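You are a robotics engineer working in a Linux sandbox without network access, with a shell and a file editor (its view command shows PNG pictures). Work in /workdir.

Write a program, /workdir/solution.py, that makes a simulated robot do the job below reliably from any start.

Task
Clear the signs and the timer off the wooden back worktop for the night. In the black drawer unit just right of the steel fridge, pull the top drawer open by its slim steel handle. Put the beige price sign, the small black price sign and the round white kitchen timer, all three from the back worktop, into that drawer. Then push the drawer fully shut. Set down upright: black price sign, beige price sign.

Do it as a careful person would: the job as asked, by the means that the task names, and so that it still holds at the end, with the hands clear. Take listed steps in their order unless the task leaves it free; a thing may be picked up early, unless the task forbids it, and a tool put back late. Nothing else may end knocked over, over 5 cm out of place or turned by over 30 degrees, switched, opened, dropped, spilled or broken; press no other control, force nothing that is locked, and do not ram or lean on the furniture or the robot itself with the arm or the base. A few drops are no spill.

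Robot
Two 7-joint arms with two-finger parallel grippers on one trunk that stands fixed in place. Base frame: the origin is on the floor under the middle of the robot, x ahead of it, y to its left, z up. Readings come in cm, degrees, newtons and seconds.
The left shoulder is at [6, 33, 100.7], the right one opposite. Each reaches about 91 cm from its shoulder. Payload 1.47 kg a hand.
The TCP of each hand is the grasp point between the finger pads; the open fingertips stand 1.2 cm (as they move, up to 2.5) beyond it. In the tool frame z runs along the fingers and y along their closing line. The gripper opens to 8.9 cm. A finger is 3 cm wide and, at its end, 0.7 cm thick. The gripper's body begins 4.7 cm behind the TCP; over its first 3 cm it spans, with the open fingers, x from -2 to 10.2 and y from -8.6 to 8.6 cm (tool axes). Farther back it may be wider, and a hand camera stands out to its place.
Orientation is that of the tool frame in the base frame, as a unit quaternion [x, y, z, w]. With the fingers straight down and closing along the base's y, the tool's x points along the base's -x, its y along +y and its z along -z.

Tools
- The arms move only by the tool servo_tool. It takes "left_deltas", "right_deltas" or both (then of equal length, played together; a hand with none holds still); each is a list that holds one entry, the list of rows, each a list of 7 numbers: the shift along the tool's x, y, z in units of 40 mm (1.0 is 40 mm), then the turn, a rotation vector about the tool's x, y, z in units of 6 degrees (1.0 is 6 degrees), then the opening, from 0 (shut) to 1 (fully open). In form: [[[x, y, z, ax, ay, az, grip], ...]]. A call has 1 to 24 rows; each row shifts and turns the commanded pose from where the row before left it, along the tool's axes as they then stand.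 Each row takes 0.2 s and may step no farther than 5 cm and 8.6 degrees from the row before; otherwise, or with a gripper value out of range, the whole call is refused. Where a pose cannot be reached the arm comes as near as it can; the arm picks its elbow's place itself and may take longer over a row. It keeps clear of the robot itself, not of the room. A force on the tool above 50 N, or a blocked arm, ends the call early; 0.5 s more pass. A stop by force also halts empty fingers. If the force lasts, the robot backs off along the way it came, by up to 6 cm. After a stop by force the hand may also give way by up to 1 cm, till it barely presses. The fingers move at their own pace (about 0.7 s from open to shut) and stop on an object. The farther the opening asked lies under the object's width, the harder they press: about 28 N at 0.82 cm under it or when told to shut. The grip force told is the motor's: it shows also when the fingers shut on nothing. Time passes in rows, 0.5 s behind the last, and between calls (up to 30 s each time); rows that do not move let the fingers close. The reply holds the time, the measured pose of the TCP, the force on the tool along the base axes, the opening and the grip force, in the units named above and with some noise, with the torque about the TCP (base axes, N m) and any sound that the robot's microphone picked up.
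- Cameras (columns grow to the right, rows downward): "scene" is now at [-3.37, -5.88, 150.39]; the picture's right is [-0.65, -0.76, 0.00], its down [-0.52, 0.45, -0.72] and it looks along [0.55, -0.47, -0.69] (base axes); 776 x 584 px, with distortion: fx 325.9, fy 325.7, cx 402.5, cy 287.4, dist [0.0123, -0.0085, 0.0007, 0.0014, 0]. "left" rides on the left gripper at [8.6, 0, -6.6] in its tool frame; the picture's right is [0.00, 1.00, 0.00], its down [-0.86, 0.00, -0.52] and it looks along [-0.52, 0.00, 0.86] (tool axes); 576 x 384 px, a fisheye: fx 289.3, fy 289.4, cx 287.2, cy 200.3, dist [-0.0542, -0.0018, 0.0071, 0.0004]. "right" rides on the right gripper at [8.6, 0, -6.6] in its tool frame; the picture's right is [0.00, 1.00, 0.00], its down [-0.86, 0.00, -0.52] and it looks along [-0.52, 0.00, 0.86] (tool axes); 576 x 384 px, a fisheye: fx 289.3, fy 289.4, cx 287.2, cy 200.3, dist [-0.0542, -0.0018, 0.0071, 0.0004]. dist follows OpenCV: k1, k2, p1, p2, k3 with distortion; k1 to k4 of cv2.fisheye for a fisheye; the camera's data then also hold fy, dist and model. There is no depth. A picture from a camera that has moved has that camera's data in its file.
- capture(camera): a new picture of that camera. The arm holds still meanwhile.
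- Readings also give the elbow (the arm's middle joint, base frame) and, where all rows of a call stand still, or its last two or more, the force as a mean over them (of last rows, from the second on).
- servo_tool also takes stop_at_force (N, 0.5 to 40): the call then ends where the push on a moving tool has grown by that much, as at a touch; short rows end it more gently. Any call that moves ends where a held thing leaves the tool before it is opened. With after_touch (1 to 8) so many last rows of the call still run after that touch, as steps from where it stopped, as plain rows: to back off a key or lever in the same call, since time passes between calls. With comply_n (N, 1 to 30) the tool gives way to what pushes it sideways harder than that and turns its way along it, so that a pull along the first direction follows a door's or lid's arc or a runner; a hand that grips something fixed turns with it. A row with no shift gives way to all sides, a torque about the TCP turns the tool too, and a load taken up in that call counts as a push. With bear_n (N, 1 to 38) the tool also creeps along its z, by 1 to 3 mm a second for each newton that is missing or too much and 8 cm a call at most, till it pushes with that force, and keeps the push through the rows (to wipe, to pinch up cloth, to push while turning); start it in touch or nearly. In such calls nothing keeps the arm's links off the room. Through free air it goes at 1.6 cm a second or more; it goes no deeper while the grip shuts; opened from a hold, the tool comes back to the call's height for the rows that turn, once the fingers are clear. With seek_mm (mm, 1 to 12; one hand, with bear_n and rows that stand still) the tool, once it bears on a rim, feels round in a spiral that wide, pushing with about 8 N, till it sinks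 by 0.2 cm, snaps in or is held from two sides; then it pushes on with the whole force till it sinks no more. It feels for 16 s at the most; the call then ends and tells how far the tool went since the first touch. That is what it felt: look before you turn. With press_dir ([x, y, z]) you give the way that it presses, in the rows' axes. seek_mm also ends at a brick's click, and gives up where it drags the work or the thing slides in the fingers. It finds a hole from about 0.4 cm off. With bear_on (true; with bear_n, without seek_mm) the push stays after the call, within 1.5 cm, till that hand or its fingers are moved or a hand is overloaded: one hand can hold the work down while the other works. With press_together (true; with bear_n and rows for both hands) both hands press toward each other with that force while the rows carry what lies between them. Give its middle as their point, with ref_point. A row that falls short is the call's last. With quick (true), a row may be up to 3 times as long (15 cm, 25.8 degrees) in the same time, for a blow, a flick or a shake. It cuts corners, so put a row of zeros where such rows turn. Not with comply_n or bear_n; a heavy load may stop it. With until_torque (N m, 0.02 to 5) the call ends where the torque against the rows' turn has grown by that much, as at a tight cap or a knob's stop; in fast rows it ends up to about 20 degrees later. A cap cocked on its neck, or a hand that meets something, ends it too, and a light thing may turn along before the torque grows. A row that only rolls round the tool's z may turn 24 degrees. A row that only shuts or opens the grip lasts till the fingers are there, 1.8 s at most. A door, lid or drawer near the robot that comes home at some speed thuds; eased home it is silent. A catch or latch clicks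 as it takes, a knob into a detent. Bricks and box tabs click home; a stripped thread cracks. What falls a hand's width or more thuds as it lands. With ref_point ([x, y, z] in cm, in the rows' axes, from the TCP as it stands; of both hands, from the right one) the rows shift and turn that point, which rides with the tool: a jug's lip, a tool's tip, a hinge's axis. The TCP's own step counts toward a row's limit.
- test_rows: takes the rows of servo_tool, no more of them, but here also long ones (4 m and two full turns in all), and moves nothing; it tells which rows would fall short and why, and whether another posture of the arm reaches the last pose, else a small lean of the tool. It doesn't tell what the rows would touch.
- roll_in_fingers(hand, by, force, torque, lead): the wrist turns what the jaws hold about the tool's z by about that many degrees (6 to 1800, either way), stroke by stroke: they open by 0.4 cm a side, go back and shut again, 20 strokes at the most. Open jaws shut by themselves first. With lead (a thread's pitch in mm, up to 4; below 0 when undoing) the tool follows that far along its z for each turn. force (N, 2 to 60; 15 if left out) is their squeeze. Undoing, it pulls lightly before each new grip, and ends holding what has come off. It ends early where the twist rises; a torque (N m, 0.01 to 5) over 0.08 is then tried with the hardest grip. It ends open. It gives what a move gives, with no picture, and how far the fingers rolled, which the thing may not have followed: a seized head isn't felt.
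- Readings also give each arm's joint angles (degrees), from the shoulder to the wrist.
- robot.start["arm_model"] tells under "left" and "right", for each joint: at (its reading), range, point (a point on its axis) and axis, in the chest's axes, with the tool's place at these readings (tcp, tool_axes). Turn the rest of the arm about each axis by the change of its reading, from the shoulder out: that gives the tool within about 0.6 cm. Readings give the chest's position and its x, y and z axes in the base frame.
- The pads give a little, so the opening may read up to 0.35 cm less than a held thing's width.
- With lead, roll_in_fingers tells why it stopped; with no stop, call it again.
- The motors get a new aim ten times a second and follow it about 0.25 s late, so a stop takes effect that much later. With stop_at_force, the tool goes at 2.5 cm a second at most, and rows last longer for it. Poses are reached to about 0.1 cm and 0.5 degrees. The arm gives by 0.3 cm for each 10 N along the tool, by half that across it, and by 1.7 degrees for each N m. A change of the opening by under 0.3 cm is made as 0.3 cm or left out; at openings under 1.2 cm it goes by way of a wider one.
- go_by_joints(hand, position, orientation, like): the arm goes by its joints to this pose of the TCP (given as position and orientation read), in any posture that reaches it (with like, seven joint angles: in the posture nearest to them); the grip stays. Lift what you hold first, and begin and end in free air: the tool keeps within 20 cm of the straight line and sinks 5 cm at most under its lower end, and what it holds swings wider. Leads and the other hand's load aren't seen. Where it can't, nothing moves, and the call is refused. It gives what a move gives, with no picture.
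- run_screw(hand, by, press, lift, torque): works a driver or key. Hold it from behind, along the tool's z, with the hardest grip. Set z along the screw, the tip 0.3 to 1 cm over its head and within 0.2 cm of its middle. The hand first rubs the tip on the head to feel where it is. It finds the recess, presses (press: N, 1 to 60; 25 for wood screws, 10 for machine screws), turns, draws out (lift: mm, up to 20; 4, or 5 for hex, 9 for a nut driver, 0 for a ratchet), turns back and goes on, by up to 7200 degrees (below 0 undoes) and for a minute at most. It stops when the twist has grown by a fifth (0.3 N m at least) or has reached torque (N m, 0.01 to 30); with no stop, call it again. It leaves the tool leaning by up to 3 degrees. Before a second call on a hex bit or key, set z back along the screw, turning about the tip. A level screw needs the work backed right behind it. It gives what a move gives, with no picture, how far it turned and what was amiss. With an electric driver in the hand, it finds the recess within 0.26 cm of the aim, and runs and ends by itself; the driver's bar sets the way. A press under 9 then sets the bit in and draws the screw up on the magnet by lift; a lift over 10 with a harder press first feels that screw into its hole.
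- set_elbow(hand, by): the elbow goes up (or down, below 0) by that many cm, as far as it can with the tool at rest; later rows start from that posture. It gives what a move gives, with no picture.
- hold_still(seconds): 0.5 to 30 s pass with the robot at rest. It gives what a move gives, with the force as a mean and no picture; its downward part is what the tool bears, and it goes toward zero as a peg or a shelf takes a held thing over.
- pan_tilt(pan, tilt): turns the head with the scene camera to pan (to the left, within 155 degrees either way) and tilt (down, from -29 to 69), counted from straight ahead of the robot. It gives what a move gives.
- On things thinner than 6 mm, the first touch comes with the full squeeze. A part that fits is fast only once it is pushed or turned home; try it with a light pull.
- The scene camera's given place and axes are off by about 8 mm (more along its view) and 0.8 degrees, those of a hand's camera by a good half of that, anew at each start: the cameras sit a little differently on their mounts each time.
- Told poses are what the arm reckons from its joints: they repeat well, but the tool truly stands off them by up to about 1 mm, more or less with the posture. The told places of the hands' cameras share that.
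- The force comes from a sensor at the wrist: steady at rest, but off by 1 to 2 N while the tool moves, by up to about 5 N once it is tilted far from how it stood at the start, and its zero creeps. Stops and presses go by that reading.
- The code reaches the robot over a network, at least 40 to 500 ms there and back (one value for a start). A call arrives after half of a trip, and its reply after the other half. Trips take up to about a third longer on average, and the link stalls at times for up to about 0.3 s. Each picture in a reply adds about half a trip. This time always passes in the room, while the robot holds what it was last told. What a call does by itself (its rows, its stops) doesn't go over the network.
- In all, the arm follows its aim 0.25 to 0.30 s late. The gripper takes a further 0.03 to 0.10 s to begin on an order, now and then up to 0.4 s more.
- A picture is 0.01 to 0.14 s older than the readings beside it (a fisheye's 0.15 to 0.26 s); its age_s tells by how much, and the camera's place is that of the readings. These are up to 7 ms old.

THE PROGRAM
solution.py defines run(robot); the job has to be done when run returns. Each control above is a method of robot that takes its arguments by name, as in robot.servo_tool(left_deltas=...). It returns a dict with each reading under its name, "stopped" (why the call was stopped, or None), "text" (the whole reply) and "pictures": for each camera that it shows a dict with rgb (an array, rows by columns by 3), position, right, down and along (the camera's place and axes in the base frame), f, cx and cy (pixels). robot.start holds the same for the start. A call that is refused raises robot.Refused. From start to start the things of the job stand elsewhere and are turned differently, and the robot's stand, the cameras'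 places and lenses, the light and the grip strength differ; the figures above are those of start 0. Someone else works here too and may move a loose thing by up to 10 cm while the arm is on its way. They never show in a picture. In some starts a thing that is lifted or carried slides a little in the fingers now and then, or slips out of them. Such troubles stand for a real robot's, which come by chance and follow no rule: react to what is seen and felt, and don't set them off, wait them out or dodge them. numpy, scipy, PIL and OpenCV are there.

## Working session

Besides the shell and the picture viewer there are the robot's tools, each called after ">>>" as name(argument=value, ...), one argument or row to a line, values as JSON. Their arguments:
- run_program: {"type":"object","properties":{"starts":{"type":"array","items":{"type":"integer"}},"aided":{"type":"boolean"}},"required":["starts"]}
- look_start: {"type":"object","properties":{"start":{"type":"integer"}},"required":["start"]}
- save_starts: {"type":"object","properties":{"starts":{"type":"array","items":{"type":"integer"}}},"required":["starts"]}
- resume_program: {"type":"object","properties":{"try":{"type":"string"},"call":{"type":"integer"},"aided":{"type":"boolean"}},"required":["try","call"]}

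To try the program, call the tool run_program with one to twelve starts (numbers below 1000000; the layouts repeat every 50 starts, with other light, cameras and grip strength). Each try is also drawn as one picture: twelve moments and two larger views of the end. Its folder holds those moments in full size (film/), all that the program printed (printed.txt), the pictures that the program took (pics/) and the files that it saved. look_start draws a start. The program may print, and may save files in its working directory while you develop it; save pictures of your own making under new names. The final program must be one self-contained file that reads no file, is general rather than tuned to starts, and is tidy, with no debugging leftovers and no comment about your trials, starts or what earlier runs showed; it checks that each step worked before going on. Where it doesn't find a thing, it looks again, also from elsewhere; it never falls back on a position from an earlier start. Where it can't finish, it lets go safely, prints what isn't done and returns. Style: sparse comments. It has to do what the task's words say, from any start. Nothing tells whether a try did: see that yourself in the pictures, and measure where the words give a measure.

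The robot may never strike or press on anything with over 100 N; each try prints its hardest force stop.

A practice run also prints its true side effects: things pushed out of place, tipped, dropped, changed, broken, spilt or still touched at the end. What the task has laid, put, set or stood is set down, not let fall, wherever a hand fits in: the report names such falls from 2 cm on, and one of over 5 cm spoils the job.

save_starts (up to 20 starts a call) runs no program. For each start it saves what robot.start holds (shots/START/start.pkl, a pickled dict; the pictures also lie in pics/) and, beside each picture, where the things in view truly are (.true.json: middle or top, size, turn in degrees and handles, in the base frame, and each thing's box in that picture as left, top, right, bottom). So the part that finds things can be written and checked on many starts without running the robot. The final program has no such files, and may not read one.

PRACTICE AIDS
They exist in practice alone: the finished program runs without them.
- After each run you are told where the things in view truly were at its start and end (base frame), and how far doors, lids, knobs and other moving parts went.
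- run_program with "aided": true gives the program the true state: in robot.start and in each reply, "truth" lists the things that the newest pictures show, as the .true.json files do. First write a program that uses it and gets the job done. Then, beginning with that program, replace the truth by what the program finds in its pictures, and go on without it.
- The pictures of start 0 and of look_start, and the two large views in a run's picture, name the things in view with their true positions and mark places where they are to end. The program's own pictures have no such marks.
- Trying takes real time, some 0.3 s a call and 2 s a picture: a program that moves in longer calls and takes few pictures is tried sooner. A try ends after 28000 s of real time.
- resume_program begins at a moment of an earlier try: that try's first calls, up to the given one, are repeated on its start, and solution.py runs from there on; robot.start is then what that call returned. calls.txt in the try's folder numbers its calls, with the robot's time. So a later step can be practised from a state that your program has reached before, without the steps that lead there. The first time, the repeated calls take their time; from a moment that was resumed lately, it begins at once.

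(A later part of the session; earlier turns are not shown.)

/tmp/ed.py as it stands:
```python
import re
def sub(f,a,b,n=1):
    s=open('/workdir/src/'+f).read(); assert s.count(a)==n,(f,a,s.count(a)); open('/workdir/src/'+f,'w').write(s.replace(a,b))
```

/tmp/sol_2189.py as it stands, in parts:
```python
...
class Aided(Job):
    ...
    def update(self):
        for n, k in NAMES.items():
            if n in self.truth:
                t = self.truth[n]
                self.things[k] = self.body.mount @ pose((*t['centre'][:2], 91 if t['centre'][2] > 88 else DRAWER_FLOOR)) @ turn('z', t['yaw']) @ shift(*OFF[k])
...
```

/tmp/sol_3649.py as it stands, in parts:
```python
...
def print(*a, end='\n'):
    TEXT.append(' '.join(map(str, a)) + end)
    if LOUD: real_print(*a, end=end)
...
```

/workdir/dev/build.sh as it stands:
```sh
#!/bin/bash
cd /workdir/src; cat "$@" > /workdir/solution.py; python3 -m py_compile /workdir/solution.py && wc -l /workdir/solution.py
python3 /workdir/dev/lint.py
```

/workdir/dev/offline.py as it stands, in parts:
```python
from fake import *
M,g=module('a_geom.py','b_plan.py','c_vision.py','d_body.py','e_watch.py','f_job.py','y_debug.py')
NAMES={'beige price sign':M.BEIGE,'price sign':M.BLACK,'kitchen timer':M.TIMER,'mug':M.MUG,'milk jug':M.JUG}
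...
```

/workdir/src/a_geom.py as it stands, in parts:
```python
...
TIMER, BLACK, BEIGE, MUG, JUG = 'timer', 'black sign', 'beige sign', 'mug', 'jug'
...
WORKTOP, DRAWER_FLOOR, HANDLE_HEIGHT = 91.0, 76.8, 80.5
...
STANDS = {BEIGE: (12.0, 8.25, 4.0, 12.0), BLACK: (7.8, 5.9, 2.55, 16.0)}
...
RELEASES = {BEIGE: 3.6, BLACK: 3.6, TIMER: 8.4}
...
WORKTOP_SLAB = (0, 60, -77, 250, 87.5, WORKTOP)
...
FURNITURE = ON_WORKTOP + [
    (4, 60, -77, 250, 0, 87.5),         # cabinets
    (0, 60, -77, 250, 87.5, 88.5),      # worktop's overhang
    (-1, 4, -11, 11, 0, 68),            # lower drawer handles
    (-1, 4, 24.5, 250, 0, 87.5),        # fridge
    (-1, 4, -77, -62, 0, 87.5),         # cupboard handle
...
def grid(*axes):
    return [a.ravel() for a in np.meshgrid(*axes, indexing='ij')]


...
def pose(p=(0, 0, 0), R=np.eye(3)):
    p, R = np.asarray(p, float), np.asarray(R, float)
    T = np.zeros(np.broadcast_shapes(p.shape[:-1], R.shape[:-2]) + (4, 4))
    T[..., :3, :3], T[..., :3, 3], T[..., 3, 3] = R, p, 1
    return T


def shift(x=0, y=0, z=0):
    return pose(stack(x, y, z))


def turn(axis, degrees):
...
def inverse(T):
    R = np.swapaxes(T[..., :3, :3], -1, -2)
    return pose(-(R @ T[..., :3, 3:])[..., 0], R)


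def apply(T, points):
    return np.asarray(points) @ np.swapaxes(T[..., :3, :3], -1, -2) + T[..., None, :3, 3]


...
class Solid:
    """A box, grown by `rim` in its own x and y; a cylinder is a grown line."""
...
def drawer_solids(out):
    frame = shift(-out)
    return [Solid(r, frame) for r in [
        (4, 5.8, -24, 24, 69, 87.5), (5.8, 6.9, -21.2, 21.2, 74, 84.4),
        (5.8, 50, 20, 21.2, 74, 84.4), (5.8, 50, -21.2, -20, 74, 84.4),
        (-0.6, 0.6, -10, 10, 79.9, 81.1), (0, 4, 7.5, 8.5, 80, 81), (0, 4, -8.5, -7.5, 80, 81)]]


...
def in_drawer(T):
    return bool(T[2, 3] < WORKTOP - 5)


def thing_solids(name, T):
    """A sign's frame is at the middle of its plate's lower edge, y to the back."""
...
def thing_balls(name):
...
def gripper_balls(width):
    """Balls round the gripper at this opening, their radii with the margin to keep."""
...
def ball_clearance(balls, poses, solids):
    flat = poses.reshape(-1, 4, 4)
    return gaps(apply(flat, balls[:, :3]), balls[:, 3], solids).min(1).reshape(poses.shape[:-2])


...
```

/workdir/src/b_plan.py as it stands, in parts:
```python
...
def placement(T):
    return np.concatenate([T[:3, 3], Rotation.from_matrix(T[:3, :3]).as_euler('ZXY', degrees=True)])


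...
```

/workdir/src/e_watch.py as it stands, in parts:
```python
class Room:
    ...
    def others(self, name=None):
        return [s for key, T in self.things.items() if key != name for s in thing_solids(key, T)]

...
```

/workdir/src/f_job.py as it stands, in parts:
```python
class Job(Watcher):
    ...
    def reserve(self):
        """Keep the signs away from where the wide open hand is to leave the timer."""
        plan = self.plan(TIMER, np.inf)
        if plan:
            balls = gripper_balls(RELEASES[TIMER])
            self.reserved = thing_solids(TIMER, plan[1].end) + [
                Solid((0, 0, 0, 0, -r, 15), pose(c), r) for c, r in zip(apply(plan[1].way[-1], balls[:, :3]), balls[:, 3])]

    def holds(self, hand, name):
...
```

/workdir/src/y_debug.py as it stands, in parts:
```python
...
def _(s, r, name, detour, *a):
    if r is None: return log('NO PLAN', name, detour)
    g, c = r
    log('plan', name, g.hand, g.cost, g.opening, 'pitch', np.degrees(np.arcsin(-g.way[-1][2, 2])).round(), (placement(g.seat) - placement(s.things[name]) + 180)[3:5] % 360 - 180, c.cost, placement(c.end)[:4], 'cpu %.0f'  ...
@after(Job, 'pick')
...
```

```bash
cat /tmp/o1.txt /tmp/o2.txt; ps aux | grep offline | head
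```

```text
start 37
  no truth jug
  NO PLAN timer inf
  plan beige sign right 1.22 4.60 pitch 73.00 [0. 0.] 4.83 [ -9.   -7.5  76.8 -75. ] cpu 9
  plan black sign right 1.43 4.60 pitch 74.00 [0. 0.] 4.78 [-10.1  12.5  76.8 -60. ] cpu 6
  plan timer right 2.33 8.90 pitch 60.00 [0. 0.] 1.16 [  4.5 -15.   91.  -45. ] cpu 2
  plan timer left 1.94 8.90 pitch 60.00 [0. 0.] 9.20 [ -5.    5.   76.8 -75. ] cpu 4
  done widest 21.6 34 s; sim 351 calls 190 short 0 face [0.48, 0.48, 0.48]
start 37,0,5
  no truth jug
Left for now: no hand gets at the beige sign.
Left for now: no hand gets at the black sign.
Left for now: no hand gets at the beige sign.
Left for now: no hand gets at the black sign.
Left for now: no hand gets at the beige sign.
Left for now: no hand gets at the black sign.
  NO PLAN timer inf
  plan beige sign right 0.47 4.60 pitch 78.00 [0. 0.] 0.34 [ 14. -11.  91. -75.] cpu 6
  plan beige sign right 0.38 4.60 pitch 78.00 [0. 0.] 1.79 [  6.5   1.   91.  105. ] cpu 9
  plan beige sign right 0.53 4.60 pitch 78.00 [0. 0.] 0.89 [  6.5  21.   91.  105. ] cpu 13
  plan beige sign right 1.11 4.60 pitch 73.00 [0. 0.] 3.52 [  14.   33.   91. -120.] cpu 24
  plan beige sign right 1.05 4.60 pitch 73.00 [0. 0.] 8.30 [  6.5 -27.   91.  -15. ] cpu 21
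  plan beige sign right 0.46 4.60 pitch 78.00 [0. 0.] 7.05 [ 18. -23.  91. -15.] cpu 21
  NO PLAN beige sign inf
  ROOM beige sign False
  plan black sign right 1.48 4.60 pitch 74.00 [0. 0.] 0.44 [ 10. -11.  91. -15.] cpu 8
  plan black sign right 1.53 4.60 pitch 74.00 [0. 0.] 1.58 [  6.5  13.   91.  105. ] cpu 14
  plan black sign right 1.68 4.60 pitch 74.00 [0. 0.] 2.07 [18. 21. 91. 60.] cpu 17
  plan black sign right 1.51 4.60 pitch 74.00 [0. 0.] 3.24 [  6.5  29.   91.  105. ] cpu 13
  plan black sign right 1.48 4.60 pitch 74.00 [0. 0.] 3.98 [  6.5 -27.   91.   -0. ] cpu 26
  plan black sign right 1.60 4.60 pitch 74.00 [0. 0.] 4.41 [ 18.  -3.  91. 135.] cpu 27
  NO PLAN black sign inf
  ROOM black sign False
  plan timer right 3.50 8.90 pitch 50.00 [0. 0.] 6.33 [  4.5 -15.   91.  -60. ] cpu 14
  plan timer right 1.30 8.90 pitch 90.00 [0. 0.] 0.64 [  4.5   1.   91.  -75. ] cpu 7
  plan timer right 1.31 8.90 pitch 90.00 [0. 0.] 0.40 [  4.5  17.   91.  -75. ] cpu 6
  plan timer right 1.37 8.90 pitch 90.00 [0. 0.] 1.17 [  18.   21.   91. -105.] cpu 6
  plan timer right 1.52 8.90 pitch 90.00 [0. 0.] 2.83 [   4.5   29.    91.  -105. ] cpu 10
  plan timer right 1.51 8.90 pitch 80.00 [0. 0.] 30.03 [  -5.8    0.    76.8 -120. ] cpu 21
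  NO PLAN beige sign inf
  ROOM beige sign False
  NO PLAN black sign inf
  ROOM black sign False
  NO PLAN beige sign inf
  ROOM beige sign False
  NO PLAN black sign inf
  ROOM black sign False
  done widest 16.7 335 s; sim 811 calls 450 short 0 face [0.34, 0.42, 0.42]
start 37,5,0
  no truth jug
Left for now: no hand gets at the beige sign.
Left for now: no hand gets at the black sign.
Left for now: no hand gets at the beige sign.
Left for now: no hand gets at the black sign.
Left for now: no hand gets at the beige sign.
Left for now: no hand gets at the black sign.
  NO PLAN timer inf
  plan beige sign right 1.55 4.60 pitch 78.00 [0. 0.] 2.04 [ 14. -15.  91. -60.] cpu 7
  plan beige sign right 1.36 4.60 pitch 62.00 [0. 0.] 0.89 [  6.5  -3.   91.  -45. ] cpu 11
  plan beige sign right 0.41 4.60 pitch 78.00 [0. 0.] 4.42 [ 6.5 17.  91.  30. ] cpu 22
  plan beige sign right 0.46 4.60 pitch 78.00 [0. 0.] 4.21 [18. 21. 91. 60.] cpu 15
  plan beige sign right 0.57 4.60 pitch 78.00 [0. 0.] 5.22 [ 6.5 29.  91.  90. ] cpu 21
  plan beige sign left 0.76 4.60 pitch 78.00 [0. 0.] 8.43 [ 6.5  9.  91.  75. ] cpu 16
  NO PLAN beige sign inf
  ROOM beige sign False
  plan black sign right 1.44 4.60 pitch 74.00 [0. 0.] 0.41 [  6.5 -15.   91.  -15. ] cpu 9
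  plan black sign right 1.45 4.60 pitch 74.00 [0. 0.] 2.45 [ 18.  -3.  91. 135.] cpu 19
  plan black sign right 2.04 4.60 pitch 70.00 [0. 0.] 3.02 [ 18. -23.  91.  30.] cpu 21
  plan black sign right 1.81 4.60 pitch 70.00 [0. 0.] 4.87 [ 6.5 21.  91.  30. ] cpu 23
  plan black sign right 1.74 4.60 pitch 70.00 [0. 0.] 4.20 [18. 25. 91. 60.] cpu 20
  plan black sign right 2.45 4.60 pitch 50.00 [0. 0.] 6.04 [ 6.5 33.  91.  75. ] cpu 23
  NO PLAN black sign inf
  ROOM black sign False
  plan timer right 2.34 8.90 pitch 60.00 [0. 0.] 1.14 [  4.5 -15.   91.  -45. ] cpu 3
  plan timer right 1.44 8.90 pitch 80.00 [0. 0.] 1.90 [  14.   -3.   91. -165.] cpu 8
  plan timer right 1.56 8.90 pitch 80.00 [0. 0.] 0.87 [  18.  -19.   91. -180.] cpu 7
  plan timer right 1.56 8.90 pitch 80.00 [0. 0.] 5.23 [  4.5  21.   91.  150. ] cpu 28
  plan timer right 1.50 8.90 pitch 80.00 [0. 0.] 33.75 [  -5.7   -0.    76.8 -150. ] cpu 7
  NO PLAN beige sign inf
  ROOM beige sign False
  NO PLAN black sign inf
  ROOM black sign False
  NO PLAN beige sign inf
  ROOM beige sign False
  NO PLAN black sign inf
  ROOM black sign False
  done widest 16.6 357 s; sim 923 calls 504 short 0 face [0.33, 0.33, 0.33]
agent     2626  0.0  0.0   4320  2684 ?        S    20:53   0:00 grep offline
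```

```bash
cd /workdir; pkill -f offline.py; cat > /tmp/fit.py <<'E'
import sys; sys.path[:0]=['/workdir/dev']
from offline import *
globals().update({k:v for k,v in g.items() if k not in('run','__name__','__builtins__')})
for name in (BEIGE,BLACK):
 width,length,depth,lean=STANDS[name]
 for out in (16.8,19,21.6):
  walls=[Solid(r) for r in FURNITURE]+drawer_solids(out)+[Solid(WORKTOP_SLAB)]
  for rel in (3.6,2.4):
    yaw,sl,down,flip,x=grid(np.arange(-180,180,15),np.arange(-50,51,12.5),(0.3,1.2,0.38*length),(0,180),np.arange(7.5-out,-1,0.5))
    S=shift(x,0,DRAWER_FLOOR)@turn('z',yaw)
    T=S@turn('x',-lean)@shift(0,0,length-down)@turn('y',180+sl)@turn('z',flip)
    up=shift(z=np.array([0,2,4,6,8,11,14]))
    gap=ball_clearance(gripper_balls(rel),up@T[:,None],walls).min(1)
    tg=ball_clearance(thing_balls(name),up@S[:,None],walls).min(1)
    both=np.minimum(gap,tg-0.5)
    o=np.argsort(-both)[:3]
    print(name,out,rel,[(round(gap[i],2),round(tg[i],1),yaw[i],sl[i],round(down[i],1),flip[i],round(x[i],1)) for i in o],(both>0.5).sum(),(both>0.1).sum())
E
python3 /tmp/fit.py | sed 's/np.float64//g; s/np.int64//g; s/[()]//g'
```

```text
beige sign 16.8 3.6 [-0.47, 0.2, 60, 0.0, 0.3, 0, -3.3, -0.47, 0.2, 120, 0.0, 0.3, 180, -3.3, -0.24, 0.0, -120, 37.5, 0.3, 0, -6.8] 0 0
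beige sign 16.8 2.4 [-0.17, 0.2, 60, 0.0, 0.3, 0, -3.3, -0.17, 0.2, 120, 0.0, 0.3, 180, -3.3, -0.33, 0.2, 60, 0.0, 1.2, 0, -3.3] 0 0
beige sign 19 3.6 [0.77, 1.1, -120, 37.5, 0.3, 0, -7.5, 0.77, 1.1, -60, -37.5, 0.3, 180, -7.5, 0.67, 1.0, -120, 25.0, 0.3, 0, -8.0] 6 64
beige sign 19 2.4 [0.77, 1.2, 120, 0.0, 0.3, 180, -4.5, 0.77, 1.2, 60, 0.0, 0.3, 0, -4.5, 0.72, 1.2, 120, 0.0, 1.2, 180, -4.5] 14 224
beige sign 21.6 3.6 [1.93, 2.5, -60, -25.0, 1.2, 180, -9.1, 1.93, 2.5, -120, 25.0, 1.2, 0, -9.1, 1.83, 2.5, 60, 0.0, 0.3, 0, -5.6] 1162 2071
beige sign 21.6 2.4 [2.13, 2.5, 120, 0.0, 0.3, 180, -5.6, 2.13, 2.5, 60, 0.0, 0.3, 0, -5.6, 1.97, 2.5, 120, 0.0, 1.2, 180, -5.6] 1502 2453
black sign 16.8 3.6 [0.0, 0.7, 0, -12.5, 0.3, 0, -5.3, 0.0, 0.7, -180, 12.5, 0.3, 180, -5.3, -0.04, 0.7, -180, 12.5, 1.2, 180, -5.3] 0 0
black sign 16.8 2.4 [0.0, 0.7, 0, -12.5, 0.3, 0, -5.3, 0.0, 0.7, -180, 12.5, 0.3, 180, -5.3, -0.04, 0.7, -180, 12.5, 1.2, 180, -5.3] 0 0
black sign 19 3.6 [0.47, 2.2, 45, 12.5, 0.3, 0, -5.5, 0.47, 2.2, 135, -12.5, 0.3, 180, -5.5, 0.26, 2.2, 45, 12.5, 1.2, 0, -5.5] 0 12
black sign 19 2.4 [0.63, 2.2, 45, 12.5, 0.3, 0, -5.5, 0.63, 2.2, 135, -12.5, 0.3, 180, -5.5, 0.29, 2.2, 45, 12.5, 1.2, 0, -5.5] 2 34
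black sign 21.6 3.6 [1.32, 3.0, 60, 12.5, 0.3, 0, -5.6, 1.32, 3.0, 120, -12.5, 0.3, 180, -5.6, 1.32, 3.0, 45, 12.5, 0.3, 0, -6.6] 520 1326
black sign 21.6 2.4 [1.61, 3.0, 60, 12.5, 0.3, 0, -5.6, 1.61, 3.0, 120, -12.5, 0.3, 180, -5.6, 1.54, 2.6, 60, -12.5, 0.3, 180, -4.6] 856 1708
```

```bash
cd /tmp; python3 - <<'E'
from ed import sub
sub('f_job.py',"""        plan = self.plan(TIMER, np.inf)
        if plan:
            balls = gripper_balls(RELEASES[TIMER])
            self.reserved = thing_solids(TIMER, plan[1].end) + [
                Solid((0, 0, 0, 0, -r, 15), pose(c), r) for c, r in zip(apply(plan[1].way[-1], balls[:, :3]), balls[:, 3])]
""","""        place, balls = self.things[TIMER], gripper_balls(RELEASES[TIMER])
        for detour in (5, 15, 25):
            plan = self.plan(TIMER, detour)
            if not plan:
                break
            self.things[TIMER] = plan[1].end
            if in_drawer(plan[1].end):
                self.reserved = thing_solids(TIMER, plan[1].end) + [
                    Solid((0, 0, 0, 0, -r, 15), pose(c), r) for c, r in zip(apply(plan[1].way[-1], balls[:, :3]), balls[:, 3])]
                break
        self.things[TIMER] = place
""")
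E
cd /workdir; cat > dev/all.sh <<'E'
export OMP_NUM_THREADS=1 OPENBLAS_NUM_THREADS=1; (python3 dev/offline.py $(seq 0 19) > /tmp/o1.txt 2>&1 &  python3 dev/offline.py $(seq 39 -1 20) > /tmp/o2.txt 2>&1; wait); cat /tmp/o1.txt /tmp/o2.txt | grep -v "^  plan\|no truth" | cut -c1-190 | paste -sd' ' | sed 's/start/\nstart/g; s/  */ /g'
E
bash dev/all.sh
```

```text
Still running in the background as job /tmp/bash_jobs.1000/07d2fd5cbeb2 (pid 2666).
```

```bash
cat /tmp/bash_jobs.1000/07d2fd5cbeb2/stdout /tmp/bash_jobs.1000/07d2fd5cbeb2/stderr; grep -A9 -E "^start (37|28|22|39|23)$" /tmp/o2.txt | grep -v "no truth"
```

```text
start 0 done widest 31.6 19 s; sim 271 calls 145 short 0 face [0.49, 0.49, 0.51] 
start 1 done widest 33.5 46 s; sim 353 calls 186 short 0 face [0.29, 0.42, 0.42] 
start 2 done widest 38.0 24 s; sim 327 calls 170 short 0 face [0.47, 0.52, 0.52] 
start 3 done widest 38.0 20 s; sim 291 calls 156 short 0 face [0.48, 0.52, 0.52] 
start 4 done widest 38.0 64 s; sim 348 calls 186 short 0 face [0.46, 0.51, 0.54] 
start 5 done widest 38.0 34 s; sim 313 calls 165 short 0 face [0.33, 0.33, 0.49] 
start 6 done widest 38.0 31 s; sim 286 calls 152 short 0 face [0.5, 0.52, 0.52] 
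start 7 done widest 38.0 36 s; sim 297 calls 159 short 0 face [0.48, 0.48, 0.49] 
start 8 done widest 38.0 25 s; sim 283 calls 152 short 0 face [0.3, 0.34, 0.38] 
start 9 done widest 31.5 18 s; sim 257 calls 139 short 0 face [0.51, 0.51, 0.55] 
start 10 done widest 38.0 38 s; sim 317 calls 171 short 0 face [0.51, 0.51, 0.51] 
start 11 done widest 38.0 24 s; sim 299 calls 160 short 0 face [0.47, 0.5, 0.51] 
start 12 done widest 38.0 30 s; sim 316 calls 171 short 0 face [0.42, 0.51, 0.54] 
start 13 done widest 38.0 32 s; sim 280 calls 149 short 0 face [0.42, 0.42, 0.42] 
start 14 done widest 38.0 39 s; sim 322 calls 174 short 0 face [0.22, 0.22, 0.45] 
start 15 done widest 38.0 26 s; sim 310 calls 166 short 0 face [0.42, 0.42, 0.59] 
start 16 done widest 38.0 27 s; sim 293 calls 157 short 0 face [0.34, 0.35, 0.49] 
start 17 done widest 38.0 26 s; sim 380 calls 199 short 0 face [0.23, 0.23, 0.49] 
start 18 done widest 38.0 33 s; sim 290 calls 155 short 0 face [0.34, 0.35, 0.41] 
start 19 done widest 31.6 15 s; sim 302 calls 161 short 0 face [0.48, 0.48, 0.49] 
start 39 done widest 26.6 34 s; sim 272 calls 143 short 0 face [0.22, 0.23, 0.31] 
start 38 done widest 38.0 33 s; sim 280 calls 149 short 0 face [0.24, 0.42, 0.42] 
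start 37 done widest 21.6 53 s; sim 337 calls 181 short 0 face [0.28, 0.48, 0.48] 
start 36 done widest 28.6 39 s; sim 399 calls 211 short 0 face [0.35, 0.52, 0.62] 
start 35 done widest 28.6 28 s; sim 374 calls 197 short 0 face [0.34, 0.42, 0.46] 
start 34 done widest 38.0 26 s; sim 294 calls 156 short 0 face [0.49, 0.49, 0.51] 
start 33 done widest 33.5 19 s; sim 311 calls 165 short 0 face [0.42, 0.42, 0.51] 
start 32 done widest 38.0 26 s; sim 301 calls 159 short 0 face [0.51, 0.54, 0.57] 
start 31 done widest 38.0 19 s; sim 302 calls 160 short 0 face [0.42, 0.43, 0.51] 
start 30 done widest 38.0 20 s; sim 305 calls 163 short 0 face [0.48, 0.48, 0.5] 
start 29 done widest 38.0 22 s; sim 278 calls 150 short 0 face [0.48, 0.51, 0.54] 
start 28 done widest 26.6 57 s; sim 282 calls 149 short 0 face [0.17, 0.34, 0.34] 
start 27 done widest 38.0 49 s; sim 300 calls 160 short 0 face [0.51, 0.51, 0.51] 
start 26 done widest 38.0 52 s; sim 344 calls 181 short 0 face [0.35, 0.38, 0.48] 
start 25 done widest 38.0 16 s; sim 280 calls 150 short 0 face [0.42, 0.42, 0.49] 
start 24 done widest 38.0 22 s; sim 290 calls 154 short 0 face [0.49, 0.49, 0.57] 
start 23 done widest 28.5 35 s; sim 392 calls 206 short 0 face [0.48, 0.49, 0.49] 
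start 22 done widest 26.6 15 s; sim 272 calls 147 short 0 face [0.42, 0.54, 0.54] 
start 21 done widest 38.0 17 s; sim 286 calls 153 short 0 face [0.42, 0.49, 0.5] 
start 20 done widest 38.0 23 s; sim 281 calls 152 short 0 face [0.49, 0.51, 0.52]
start 39
  plan timer right 1.31 8.90 pitch 90.00 [0. 0.] 1.66 [-9.3 12.5 76.8 -0. ] cpu 2
  plan beige sign right 0.66 4.60 pitch 78.00 [0. 0.] 1.63 [-12.4  -7.5  76.8 -45. ] cpu 2
  plan black sign right 2.59 4.60 pitch 50.00 [0. 0.] 6.78 [-6.1  2.5 76.8 90. ] cpu 19
  plan timer right 1.31 8.90 pitch 90.00 [0. 0.] 1.66 [-9.3 12.5 76.8 -0. ] cpu 2
  done widest 26.6 34 s; sim 272 calls 143 short 0 face [0.22, 0.23, 0.31]
start 38
--
start 37
  plan timer right 4.87 8.90 pitch 70.00 [0. 0.] 6.88 [ 4.5 13.  91.  -0. ] cpu 3
  plan timer right 1.54 8.90 pitch 80.00 [0. 0.] 8.66 [  -8.    12.5   76.8 -165. ] cpu 6
  plan beige sign right 1.14 4.60 pitch 78.00 [0. 0.] 5.33 [ -8.   -7.5  76.8 -60. ] cpu 9
  plan black sign right 1.98 4.60 pitch 70.00 [0. 0.] 5.06 [-4.   5.  76.8 60. ] cpu 19
  plan timer right 2.33 8.90 pitch 60.00 [0. 0.] 1.16 [  4.5 -15.   91.  -45. ] cpu 2
  plan timer right 1.73 8.90 pitch 80.00 [0. 0.] 9.87 [ -9.   12.5  76.8 -60. ] cpu 4
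  done widest 21.6 53 s; sim 337 calls 181 short 0 face [0.28, 0.48, 0.48]
start 36
--
start 28
  plan timer right 1.30 8.90 pitch 90.00 [0. 0.] 1.97 [ -9.3  10.   76.8 120. ] cpu 2
  plan beige sign right 1.80 4.60 pitch 62.00 [0. 0.] 3.47 [ -6.1  -5.   76.8 105. ] cpu 12
  plan black sign right 1.69 4.60 pitch 74.00 [0. 0.] 6.60 [ -15.5   15.    76.8 -120. ] cpu 29
  plan timer right 1.30 8.90 pitch 90.00 [0. 0.] 1.57 [ -9.3   7.5  76.8 135. ] cpu 3
  done widest 26.6 57 s; sim 282 calls 149 short 0 face [0.17, 0.34, 0.34]
start 27
  plan timer right 5.34 8.90 pitch 40.00 [0. 0.] 8.31 [-10.3 -12.5  76.8 105. ] cpu 24
  plan beige sign right 4.08 6.80 pitch 78.00 [ 0. 24.] 1.11 [-14.   10.   76.8 -75. ] cpu 4
--
start 23
  plan timer right 2.38 8.90 pitch 60.00 [0. 0.] 3.04 [-11.9 -12.5  76.8 180. ] cpu 5
  plan beige sign right 15.20 4.60 pitch 49.00 [ 0. 46.] 2.42 [ -15.4   10.    76.8 -105. ] cpu 5
  plan black sign right 1.56 4.60 pitch 74.00 [0. 0.] 3.42 [ -4.8   7.5  76.8 135. ] cpu 9
  plan timer right 2.30 8.90 pitch 60.00 [0. 0.] 2.39 [-11.9 -12.5  76.8 180. ] cpu 2
  done widest 28.5 35 s; sim 392 calls 206 short 0 face [0.48, 0.49, 0.49]
start 22
  plan timer right 1.59 8.90 pitch 80.00 [0. 0.] 1.33 [-9.3  7.5 76.8 -0. ] cpu 2
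  plan beige sign right 1.50 4.60 pitch 51.00 [0. 0.] 0.63 [ -14.   -10.    76.8 -105. ] cpu 2
  plan black sign right 1.56 4.60 pitch 74.00 [0. 0.] 1.23 [ -14.    15.    76.8 -150. ] cpu 1
  plan timer right 1.59 8.90 pitch 80.00 [0. 0.] 0.80 [-9.3  7.5 76.8 -0. ] cpu 2
  done widest 26.6 15 s; sim 272 calls 147 short 0 face [0.42, 0.54, 0.54]
start 21
```

```bash
cd /tmp; python3 - <<'E'
from ed import sub
sub('y_debug.py',"""placement(c.end)[:4], 'cpu %.0f' % s.cpu)""","""placement(c.end)[:4], 'slid %.1f' % ball_clearance(thing_balls(name), shift(z=-3.7) @ c.way @ inverse(g.hold), s.others(name)).min(), 'cpu %.0f' % s.cpu)""")
E
cd /workdir; dev/build.sh a_geom.py b_plan.py c_vision.py d_body.py e_watch.py f_job.py y_debug.py; cat dev/notes.sh
```

```text
1825 /workdir/solution.py
for d in runs/$1_*; do echo "== $d"; grep -v "^ sight\|^  press\|^mount\|^picked\|^carried\|^stroke\|^drawer\|^cpu${2:+\\|^plan}" $d/notes.txt | cut -c1-140 | sed 's/ \+/ /g'; done
```

>>> run_program(
  starts=[37,87,137,187,178,172,89,85,86,173,177,159],
  aided=true,
)

```text
start 37: the program ran to its end; ended at 581 s after 228 calls; force stops 0; side effects: none; picture: runs/042_start37/film.png
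truly, at the start (base frame, cm): top right back counter drawer middle [61.9, -42.1, 78.8], slid to 3.0 (shut 0.0, open 47.5); kitchen timer middle [35.7, -61.6, 92.7], turned -89.0 degrees; price sign middle [38.7, -43.4, 93.9], turned -59.0 degrees; beige price sign middle [45.5, -53.5, 95.0], turned -117.0 degrees; oven door middle [10.0, -67.9, 122.9], turned to 0.0 degrees (shut 0.0, open 88.0); dial middle [35.7, -61.6, 95.8], turned to 0.0 degrees (shut 0.0, open 355.0); mug middle [63.0, -31.8, 95.7], turned -115.0 degrees
truly, at the end (base frame, cm): top right back counter drawer middle [64.0, -44.2, 78.8], slid to -0.0 (shut 0.0, open 47.5)
truly, parts that move: top right back counter drawer slides from 0 (shut) to 475 (open) mm: 30 at the start, -0 to 209 on the way, -0 at the end; oven door turns from 0 (shut) to 88 (open) degrees: 0 at the start, 0 to 0 on the way, 0 at the end; dial turns from 0 (shut) to 355 (open) degrees: 0 at the start, 0 to 0.3 on the way, 0.3 at the end; right espresso machine steam knob turns from 0 (shut) to 90 (open) degrees: 0 at the start, 0 to 0 on the way, 0 at the end; right espresso machine brew knob turns from 0 (shut) to 60 (open) degrees: 0 at the start, 0 to 0 on the way, 0 at the end; second right back counter drawer slides from 0 (shut) to 475 (open) mm: 0 at the start, 0 to 0 on the way, 0 at the end; third right back counter drawer slides from 0 (shut) to 475 (open) mm: 0 at the start, 0 to 0 on the way, 0 at the end; oven power switch turns from -9 (shut) to 9 (open) degrees: 9 at the start, 9 to 9 on the way, 9 at the end
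Done.

start 87: the program ran to its end; ended at 514 s after 216 calls; force stops 0; side effects: none; picture: runs/042_start87/film.png
truly, at the start (base frame, cm): top right back counter drawer middle [61.9, -42.1, 78.8], slid to 3.0 (shut 0.0, open 47.5); kitchen timer middle [35.7, -61.6, 92.7], turned -89.0 degrees; price sign middle [38.7, -43.4, 93.9], turned -59.0 degrees; beige price sign middle [45.5, -53.5, 95.0], turned -117.0 degrees; dial middle [35.7, -61.6, 95.8], turned to 0.0 degrees (shut 0.0, open 355.0); oven door middle [10.0, -67.9, 122.9], turned to 0.0 degrees (shut 0.0, open 88.0); mug middle [63.0, -31.8, 95.7], turned -115.0 degrees
truly, at the end (base frame, cm): top right back counter drawer middle [64.0, -44.2, 78.8], slid to -0.0 (shut 0.0, open 47.5)
truly, parts that move: top right back counter drawer slides from 0 (shut) to 475 (open) mm: 30 at the start, -0 to 216.7 on the way, -0 at the end; dial turns from 0 (shut) to 355 (open) degrees: 0 at the start, 0 to 0 on the way, 0 at the end; oven door turns from 0 (shut) to 88 (open) degrees: 0 at the start, 0 to 0 on the way, 0 at the end; right espresso machine steam knob turns from 0 (shut) to 90 (open) degrees: 0 at the start, 0 to 0 on the way, 0 at the end; right espresso machine brew knob turns from 0 (shut) to 60 (open) degrees: 0 at the start, 0 to 0 on the way, 0 at the end; second right back counter drawer slides from 0 (shut) to 475 (open) mm: 0 at the start, 0 to 0 on the way, 0 at the end; third right back counter drawer slides from 0 (shut) to 475 (open) mm: 0 at the start, 0 to 0 on the way, 0 at the end; oven power switch turns from -9 (shut) to 9 (open) degrees: 9 at the start, 9 to 9 on the way, 9 at the end
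Done.

start 137: the program ran to its end; ended at 608 s after 236 calls; force stops 0; side effects: none; picture: runs/042_start137/film.png
truly, at the start (base frame, cm): top right back counter drawer middle [61.9, -42.1, 78.8], slid to 3.0 (shut 0.0, open 47.5); kitchen timer middle [35.7, -61.6, 92.7], turned -89.0 degrees; price sign middle [38.7, -43.4, 93.9], turned -59.0 degrees; beige price sign middle [45.5, -53.5, 95.0], turned -117.0 degrees; dial middle [35.7, -61.6, 95.8], turned to 0.0 degrees (shut 0.0, open 355.0); mug middle [63.0, -31.8, 95.7], turned -115.0 degrees; oven door middle [10.0, -67.9, 122.9], turned to 0.0 degrees (shut 0.0, open 88.0); milk jug middle [70.1, -21.8, 96.0], turned -135.0 degrees
truly, at the end (base frame, cm): top right back counter drawer middle [64.0, -44.2, 78.8], slid to 0.0 (shut 0.0, open 47.5)
truly, parts that move: top right back counter drawer slides from 0 (shut) to 475 (open) mm: 30 at the start, -0 to 208.1 on the way, 0 at the end; dial turns from 0 (shut) to 355 (open) degrees: 0 at the start, 0 to 0.1 on the way, 0.1 at the end; oven door turns from 0 (shut) to 88 (open) degrees: 0 at the start, 0 to 0 on the way, 0 at the end; right espresso machine steam knob turns from 0 (shut) to 90 (open) degrees: 0 at the start, 0 to 0 on the way, 0 at the end; right espresso machine brew knob turns from 0 (shut) to 60 (open) degrees: 0 at the start, 0 to 0 on the way, 0 at the end; second right back counter drawer slides from 0 (shut) to 475 (open) mm: 0 at the start, 0 to 0 on the way, 0 at the end; third right back counter drawer slides from 0 (shut) to 475 (open) mm: 0 at the start, 0 to 0 on the way, 0 at the end; oven power switch turns from -9 (shut) to 9 (open) degrees: 9 at the start, 9 to 9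 on the way, 9 at the end
Done.

start 187: the program ran to its end; ended at 504 s after 210 calls; force stops 0; side effects: none; picture: runs/042_start187/film.png
truly, at the start (base frame, cm): top right back counter drawer middle [61.9, -42.1, 78.8], slid to 3.0 (shut 0.0, open 47.5); kitchen timer middle [35.7, -61.6, 92.7], turned -89.0 degrees; price sign middle [38.7, -43.4, 93.9], turned -59.0 degrees; beige price sign middle [45.5, -53.5, 95.0], turned -117.0 degrees; dial middle [35.7, -61.6, 95.8], turned to 0.0 degrees (shut 0.0, open 355.0); oven door middle [10.0, -67.9, 122.9], turned to 0.0 degrees (shut 0.0, open 88.0); milk jug middle [70.1, -21.8, 96.0], turned -135.0 degrees; mug middle [63.0, -31.8, 95.7], turned -115.0 degrees
truly, at the end (base frame, cm): top right back counter drawer middle [64.0, -44.2, 78.8], slid to 0.0 (shut 0.0, open 47.5)
truly, parts that move: top right back counter drawer slides from 0 (shut) to 475 (open) mm: 30 at the start, -0 to 218 on the way, 0 at the end; dial turns from 0 (shut) to 355 (open) degrees: 0 at the start, 0 to 0 on the way, 0 at the end; oven door turns from 0 (shut) to 88 (open) degrees: 0 at the start, 0 to 0 on the way, 0 at the end; right espresso machine brew knob turns from 0 (shut) to 60 (open) degrees: 0 at the start, 0 to 0 on the way, 0 at the end; second right back counter drawer slides from 0 (shut) to 475 (open) mm: 0 at the start, 0 to 0 on the way, 0 at the end; third right back counter drawer slides from 0 (shut) to 475 (open) mm: 0 at the start, 0 to 0 on the way, 0 at the end; oven power switch turns from -9 (shut) to 9 (open) degrees: 9 at the start, 9 to 9 on the way, 9 at the end
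Done.

start 178: the program ran to its end; ended at 461 s after 200 calls; force stops 0; side effects: none; picture: runs/042_start178/film.png
truly, at the start (base frame, cm): top right back counter drawer middle [65.5, -45.6, 78.8], slid to 3.0 (shut 0.0, open 47.5); kitchen timer middle [43.0, -45.7, 92.7], turned -39.0 degrees; price sign middle [41.6, -57.1, 93.9], turned 4.0 degrees; beige price sign middle [53.2, -70.4, 95.0], turned 92.0 degrees; dial middle [43.0, -45.7, 95.8], turned to 0.0 degrees (shut 0.0, open 355.0); oven door middle [13.5, -71.5, 122.9], turned to 0.0 degrees (shut 0.0, open 88.0); mug middle [63.5, -38.3, 95.7], turned -115.0 degrees
truly, at the end (base frame, cm): top right back counter drawer middle [67.6, -47.8, 78.8], slid to -0.0 (shut 0.0, open 47.5)
truly, parts that move: top right back counter drawer slides from 0 (shut) to 475 (open) mm: 30 at the start, -0 to 259.8 on the way, -0 at the end; dial turns from 0 (shut) to 355 (open) degrees: 0 at the start, 0 to 0 on the way, 0 at the end; oven door turns from 0 (shut) to 88 (open) degrees: 0 at the start, 0 to 0 on the way, 0 at the end; second right back counter drawer slides from 0 (shut) to 475 (open) mm: 0 at the start, 0 to 0 on the way, 0 at the end; third right back counter drawer slides from 0 (shut) to 475 (open) mm: 0 at the start, 0 to 0 on the way, 0 at the end; oven power switch turns from -9 (shut) to 9 (open) degrees: 9 at the start, 9 to 9 on the way, 9 at the end
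Done.

start 172: the program ran to its end; ended at 424 s after 184 calls; force stops 0; side effects: none; picture: runs/042_start172/film.png
truly, at the start (base frame, cm): top right back counter drawer middle [65.4, -38.6, 78.8], slid to 3.0 (shut 0.0, open 47.5); kitchen timer middle [63.9, -49.3, 92.7], turned -59.0 degrees; price sign middle [58.6, -21.5, 93.9], turned -126.0 degrees; beige price sign middle [43.1, -48.4, 95.0], turned -144.0 degrees; oven door middle [13.5, -64.4, 122.9], turned to 0.0 degrees (shut 0.0, open 88.0); dial middle [63.9, -49.3, 95.8], turned to 0.0 degrees (shut 0.0, open 355.0)
truly, at the end (base frame, cm): top right back counter drawer middle [67.6, -40.7, 78.8], slid to 0.0 (shut 0.0, open 47.5)
truly, parts that move: top right back counter drawer slides from 0 (shut) to 475 (open) mm: 30 at the start, -0 to 259.9 on the way, 0 at the end; oven door turns from 0 (shut) to 88 (open) degrees: 0 at the start, 0 to 0 on the way, 0 at the end; dial turns from 0 (shut) to 355 (open) degrees: 0 at the start, 0 to 0.1 on the way, 0.1 at the end; right espresso machine steam knob turns from 0 (shut) to 90 (open) degrees: 0 at the start, 0 to 0 on the way, 0 at the end; right espresso machine brew knob turns from 0 (shut) to 60 (open) degrees: 0 at the start, 0 to 0 on the way, 0 at the end; second right back counter drawer slides from 0 (shut) to 475 (open) mm: 0 at the start, 0 to 0 on the way, 0 at the end; third right back counter drawer slides from 0 (shut) to 475 (open) mm: 0 at the start, 0 to 0 on the way, 0 at the end
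Done.

start 89: the program ran to its end; ended at 422 s after 172 calls; force stops 0; side effects: none; picture: runs/042_start89/film.png
truly, at the start (base frame, cm): top right back counter drawer middle [65.5, -52.7, 78.8], slid to 3.0 (shut 0.0, open 47.5); kitchen timer middle [46.8, -65.7, 92.7], turned -49.0 degrees; price sign middle [71.9, -51.1, 93.9], turned -146.0 degrees; beige price sign middle [65.1, -64.2, 95.0], turned -12.0 degrees; dial middle [46.8, -65.7, 95.8], turned to 0.0 degrees (shut 0.0, open 355.0); oven door middle [13.5, -78.5, 122.9], turned to 0.0 degrees (shut 0.0, open 88.0); mug middle [66.3, -42.6, 95.7], turned -115.0 degrees
truly, at the end (base frame, cm): top right back counter drawer middle [67.6, -54.8, 78.8], slid to -0.0 (shut 0.0, open 47.5)
truly, parts that move: top right back counter drawer slides from 0 (shut) to 475 (open) mm: 30 at the start, -0 to 262.6 on the way, -0 at the end; dial turns from 0 (shut) to 355 (open) degrees: 0 at the start, 0 to 0 on the way, 0 at the end; oven door turns from 0 (shut) to 88 (open) degrees: 0 at the start, 0 to 0 on the way, 0 at the end; second right back counter drawer slides from 0 (shut) to 475 (open) mm: 0 at the start, 0 to 0 on the way, 0 at the end; third right back counter drawer slides from 0 (shut) to 475 (open) mm: 0 at the start, 0 to 0 on the way, 0 at the end; coffee grinder speed dial turns from 0 (shut) to 120 (open) degrees: 0 at the start, 0 to 0 on the way, 0 at the end
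Done.

start 85: the program ran to its end; ended at 784 s after 368 calls; force stops 0; side effects: none; picture: runs/042_start85/film.png
truly, at the start (base frame, cm): top right back counter drawer middle [66.8, 30.1, 78.8], slid to 3.0 (shut 0.0, open 47.5); kitchen timer middle [88.4, 9.9, 92.7], turned -71.0 degrees; price sign middle [61.2, 29.8, 93.9], turned 52.0 degrees; beige price sign middle [78.0, -0.2, 95.0], turned 160.0 degrees; right espresso machine steam knob middle [24.8, 53.8, 129.2], turned to 0.0 degrees (shut 0.0, open 90.0); mug middle [46.9, 40.8, 95.7], turned -25.0 degrees; milk jug middle [36.9, 47.9, 96.0], turned -45.0 degrees
truly, at the end (base frame, cm): top right back counter drawer middle [69.0, 32.2, 78.8], slid to 0.0 (shut 0.0, open 47.5); espresso cup middle [32.6, 70.9, 140.5], turned -110.0 degrees; right espresso machine steam knob middle [24.8, 53.8, 129.2], turned to 0.0 degrees (shut 0.0, open 90.0)
truly, parts that move: top right back counter drawer slides from 0 (shut) to 475 (open) mm: 30 at the start, -0 to 278.3 on the way, 0 at the end; right espresso machine steam knob turns from 0 (shut) to 90 (open) degrees: 0 at the start, 0 to 0 on the way, 0 at the end; dial turns from 0 (shut) to 355 (open) degrees: 0 at the start, 0 to 0.2 on the way, 0.1 at the end; right espresso machine brew knob turns from 0 (shut) to 60 (open) degrees: 0 at the start, 0 to 0 on the way, 0 at the end; left espresso machine brew knob turns from 0 (shut) to 60 (open) degrees: 0 at the start, 0 to 0 on the way, 0 at the end; left espresso machine steam knob turns from 0 (shut) to 90 (open) degrees: 0 at the start, 0 to 0 on the way, 0 at the end; oven door turns from 0 (shut) to 88 (open) degrees: 0 at the start, 0 to 0 on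 the way, 0 at the end; second right back counter drawer slides from 0 (shut) to 475 (open) mm: 0 at the start, 0 to 0 on the way, 0 at the end
Done.

start 86: the program ran to its end; ended at 529 s after 221 calls; force stops 0; side effects: none; picture: runs/042_start86/film.png
truly, at the start (base frame, cm): top right back counter drawer middle [66.8, 30.1, 78.8], slid to 3.0 (shut 0.0, open 47.5); kitchen timer middle [89.6, 16.2, 92.7], turned -108.0 degrees; price sign middle [59.4, 30.5, 93.9], turned 43.0 degrees; beige price sign middle [70.0, 16.3, 95.0], turned -62.0 degrees; right espresso machine steam knob middle [24.8, 53.8, 129.2], turned to 0.0 degrees (shut 0.0, open 90.0); mug middle [48.7, 39.0, 95.7], turned -25.0 degrees; milk jug middle [38.7, 46.1, 96.0], turned -45.0 degrees
truly, at the end (base frame, cm): top right back counter drawer middle [69.0, 32.2, 78.8], slid to -0.0 (shut 0.0, open 47.5); espresso cup middle [32.6, 70.9, 140.5], turned -110.0 degrees; right espresso machine steam knob middle [24.8, 53.8, 129.2], turned to 0.0 degrees (shut 0.0, open 90.0)
truly, parts that move: top right back counter drawer slides from 0 (shut) to 475 (open) mm: 30 at the start, -0 to 281.7 on the way, -0 at the end; right espresso machine steam knob turns from 0 (shut) to 90 (open) degrees: 0 at the start, 0 to 0 on the way, 0 at the end; dial turns from 0 (shut) to 355 (open) degrees: 0 at the start, 0 to 0.6 on the way, 0.1 at the end; right espresso machine brew knob turns from 0 (shut) to 60 (open) degrees: 0 at the start, 0 to 0 on the way, 0 at the end; left espresso machine brew knob turns from 0 (shut) to 60 (open) degrees: 0 at the start, 0 to 0 on the way, 0 at the end; left espresso machine steam knob turns from 0 (shut)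 to 90 (open) degrees: 0 at the start, 0 to 0 on the way, 0 at the end; oven door turns from 0 (shut) to 88 (open) degrees: 0 at the start, 0 to 0 on the way, 0 at the end; second right back counter drawer slides from 0 (shut) to 475 (open) mm: 0 at the start, 0 to 0 on the way, 0 at the end
Done.

start 173: the program ran to its end; ended at 555 s after 230 calls; force stops 0; side effects: none; picture: runs/042_start173/film.png
truly, at the start (base frame, cm): top right back counter drawer middle [63.5, -1.0, 78.8], slid to 3.0 (shut 0.0, open 47.5); kitchen timer middle [67.7, -35.1, 92.7], turned -162.0 degrees; price sign middle [44.2, 3.0, 93.9], turned 59.0 degrees; beige price sign middle [52.4, -35.5, 95.0], turned -165.0 degrees; mug middle [57.0, 7.4, 95.7], turned -70.0 degrees; milk jug middle [55.0, 19.4, 96.0], turned -90.0 degrees; oven door middle [45.1, -56.0, 122.9], turned to 0.0 degrees (shut 0.0, open 88.0); lid middle [80.0, 27.0, 114.1], turned -90.0 degrees; dial middle [67.7, -35.1, 95.8], turned to 0.0 degrees (shut 0.0, open 355.0)
truly, at the end (base frame, cm): top right back counter drawer middle [66.5, -1.0, 78.8], slid to 0.0 (shut 0.0, open 47.5); oven start key middle [45.2, -67.7, 153.0], slid to -0.0 (shut 0.0, open 0.2); oven time dial middle [44.1, -44.3, 147.5], turned to 0.0 degrees (shut 0.0, open 180.0); oven door middle [45.1, -56.0, 122.9], turned to 0.0 degrees (shut 0.0, open 88.0)
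truly, parts that move: top right back counter drawer slides from 0 (shut) to 475 (open) mm: 30 at the start, -0 to 282 on the way, 0 at the end; oven door turns from 0 (shut) to 88 (open) degrees: 0 at the start, 0 to 0 on the way, 0 at the end; dial turns from 0 (shut) to 355 (open) degrees: 0 at the start, 0 to 0.1 on the way, 0.1 at the end; second right back counter drawer slides from 0 (shut) to 475 (open) mm: 0 at the start, 0 to 0 on the way, 0 at the end; third right back counter drawer slides from 0 (shut) to 475 (open) mm: 0 at the start, 0 to 0 on the way, 0 at the end; oven power switch turns from -9 (shut) to 9 (open) degrees: 9 at the start, 9 to 9 on the way, 9 at the end; oven start key slides from 0 (shut) to 2 (open) mm: -0 at the start, -0 to -0 on the way, -0 at the end; oven time dial turns from 0 (shut) to 180 (open) degrees: 0 at the start, 0 to 0 on the way, 0 at the end
Done.

start 177: the program ran to its end; ended at 456 s after 195 calls; force stops 0; side effects: none; picture: runs/042_start177/film.png
truly, at the start (base frame, cm): top right back counter drawer middle [73.5, 9.0, 78.8], slid to 3.0 (shut 0.0, open 47.5); kitchen timer middle [82.4, -20.8, 92.7], turned 135.0 degrees; price sign middle [55.6, -16.1, 93.9], turned 155.0 degrees; beige price sign middle [71.3, -13.0, 95.0], turned -120.0 degrees; oven door middle [55.1, -46.0, 122.9], turned to 0.0 degrees (shut 0.0, open 88.0); mug middle [67.0, 12.7, 95.7], turned -70.0 degrees; milk jug middle [65.0, 24.7, 96.0], turned -90.0 degrees
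truly, at the end (base frame, cm): top right back counter drawer middle [76.5, 9.0, 78.8], slid to 0.0 (shut 0.0, open 47.5); kitchen timer middle [70.6, -3.7, 78.5], turned 105.0 degrees; price sign middle [73.2, 13.0, 79.6], turned 135.0 degrees; beige price sign middle [64.8, 15.4, 80.8], turned -134.0 degrees; oven stop key middle [55.2, -34.3, 153.0], slid to -0.0 (shut 0.0, open 0.2); oven time dial middle [54.1, -34.3, 147.5], turned to 0.0 degrees (shut 0.0, open 180.0); oven start key middle [55.2, -57.7, 153.0], slid to -0.0 (shut 0.0, open 0.2); right espresso machine steam knob middle [60.6, 55.5, 129.2], turned to 0.0 degrees (shut 0.0, open 90.0); oven door middle [55.1, -46.0, 122.9], turned to 0.0 degrees (shut 0.0, open 88.0)
truly, parts that move: top right back counter drawer slides from 0 (shut) to 475 (open) mm: 30 at the start, -0 to 289.5 on the way, 0 at the end; oven door turns from 0 (shut) to 88 (open) degrees: 0 at the start, 0 to 0 on the way, 0 at the end; coffee grinder speed dial turns from 0 (shut) to 120 (open) degrees: 0 at the start, 0 to 0 on the way, 0 at the end; dial turns from 0 (shut) to 355 (open) degrees: 0 at the start, 0 to 0.1 on the way, 0.1 at the end; right espresso machine steam knob turns from 0 (shut) to 90 (open) degrees: 0 at the start, 0 to 0 on the way, 0 at the end; oven power switch turns from -9 (shut) to 9 (open) degrees: 9 at the start, 9 to 9 on the way, 9 at the end; second right back counter drawer slides from 0 (shut) to 475 (open) mm: 0 at the start, 0 to 0 on the way, 0 at the end; third right back counter drawer slides from 0 (shut) to 475 (open) mm: 0 at the start, 0 to 0 on the way, 0 at the end
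Done.

start 159: the program ran to its end; ended at 435 s after 200 calls; force stops 0; side effects: none; picture: runs/042_start159/film.png
truly, at the start (base frame, cm): top right back counter drawer middle [69.0, -49.2, 78.8], slid to 3.0 (shut 0.0, open 47.5); kitchen timer middle [57.1, -57.0, 92.7], turned -76.0 degrees; price sign middle [89.2, -38.9, 93.9], turned -139.0 degrees; beige price sign middle [71.3, -47.9, 95.0], turned -61.0 degrees; dial middle [57.1, -57.0, 95.8], turned to 0.0 degrees (shut 0.0, open 355.0); oven door middle [17.0, -75.0, 122.9], turned to 0.0 degrees (shut 0.0, open 88.0)
truly, at the end (base frame, cm): top right back counter drawer middle [71.1, -51.3, 78.8], slid to -0.0 (shut 0.0, open 47.5)
truly, parts that move: top right back counter drawer slides from 0 (shut) to 475 (open) mm: 30 at the start, -0 to 290.6 on the way, -0 at the end; dial turns from 0 (shut) to 355 (open) degrees: 0 at the start, 0 to 0 on the way, 0 at the end; oven door turns from 0 (shut) to 88 (open) degrees: 0 at the start, 0 to 0 on the way, 0 at the end; right espresso machine steam knob turns from 0 (shut) to 90 (open) degrees: 0 at the start, 0 to 0 on the way, 0 at the end; right espresso machine brew knob turns from 0 (shut) to 60 (open) degrees: 0 at the start, 0 to 0 on the way, 0 at the end; second right back counter drawer slides from 0 (shut) to 475 (open) mm: 0 at the start, 0 to 0 on the way, 0 at the end; third right back counter drawer slides from 0 (shut) to 475 (open) mm: 0 at the start, 0 to 0 on the way, 0 at the end
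Done.
```

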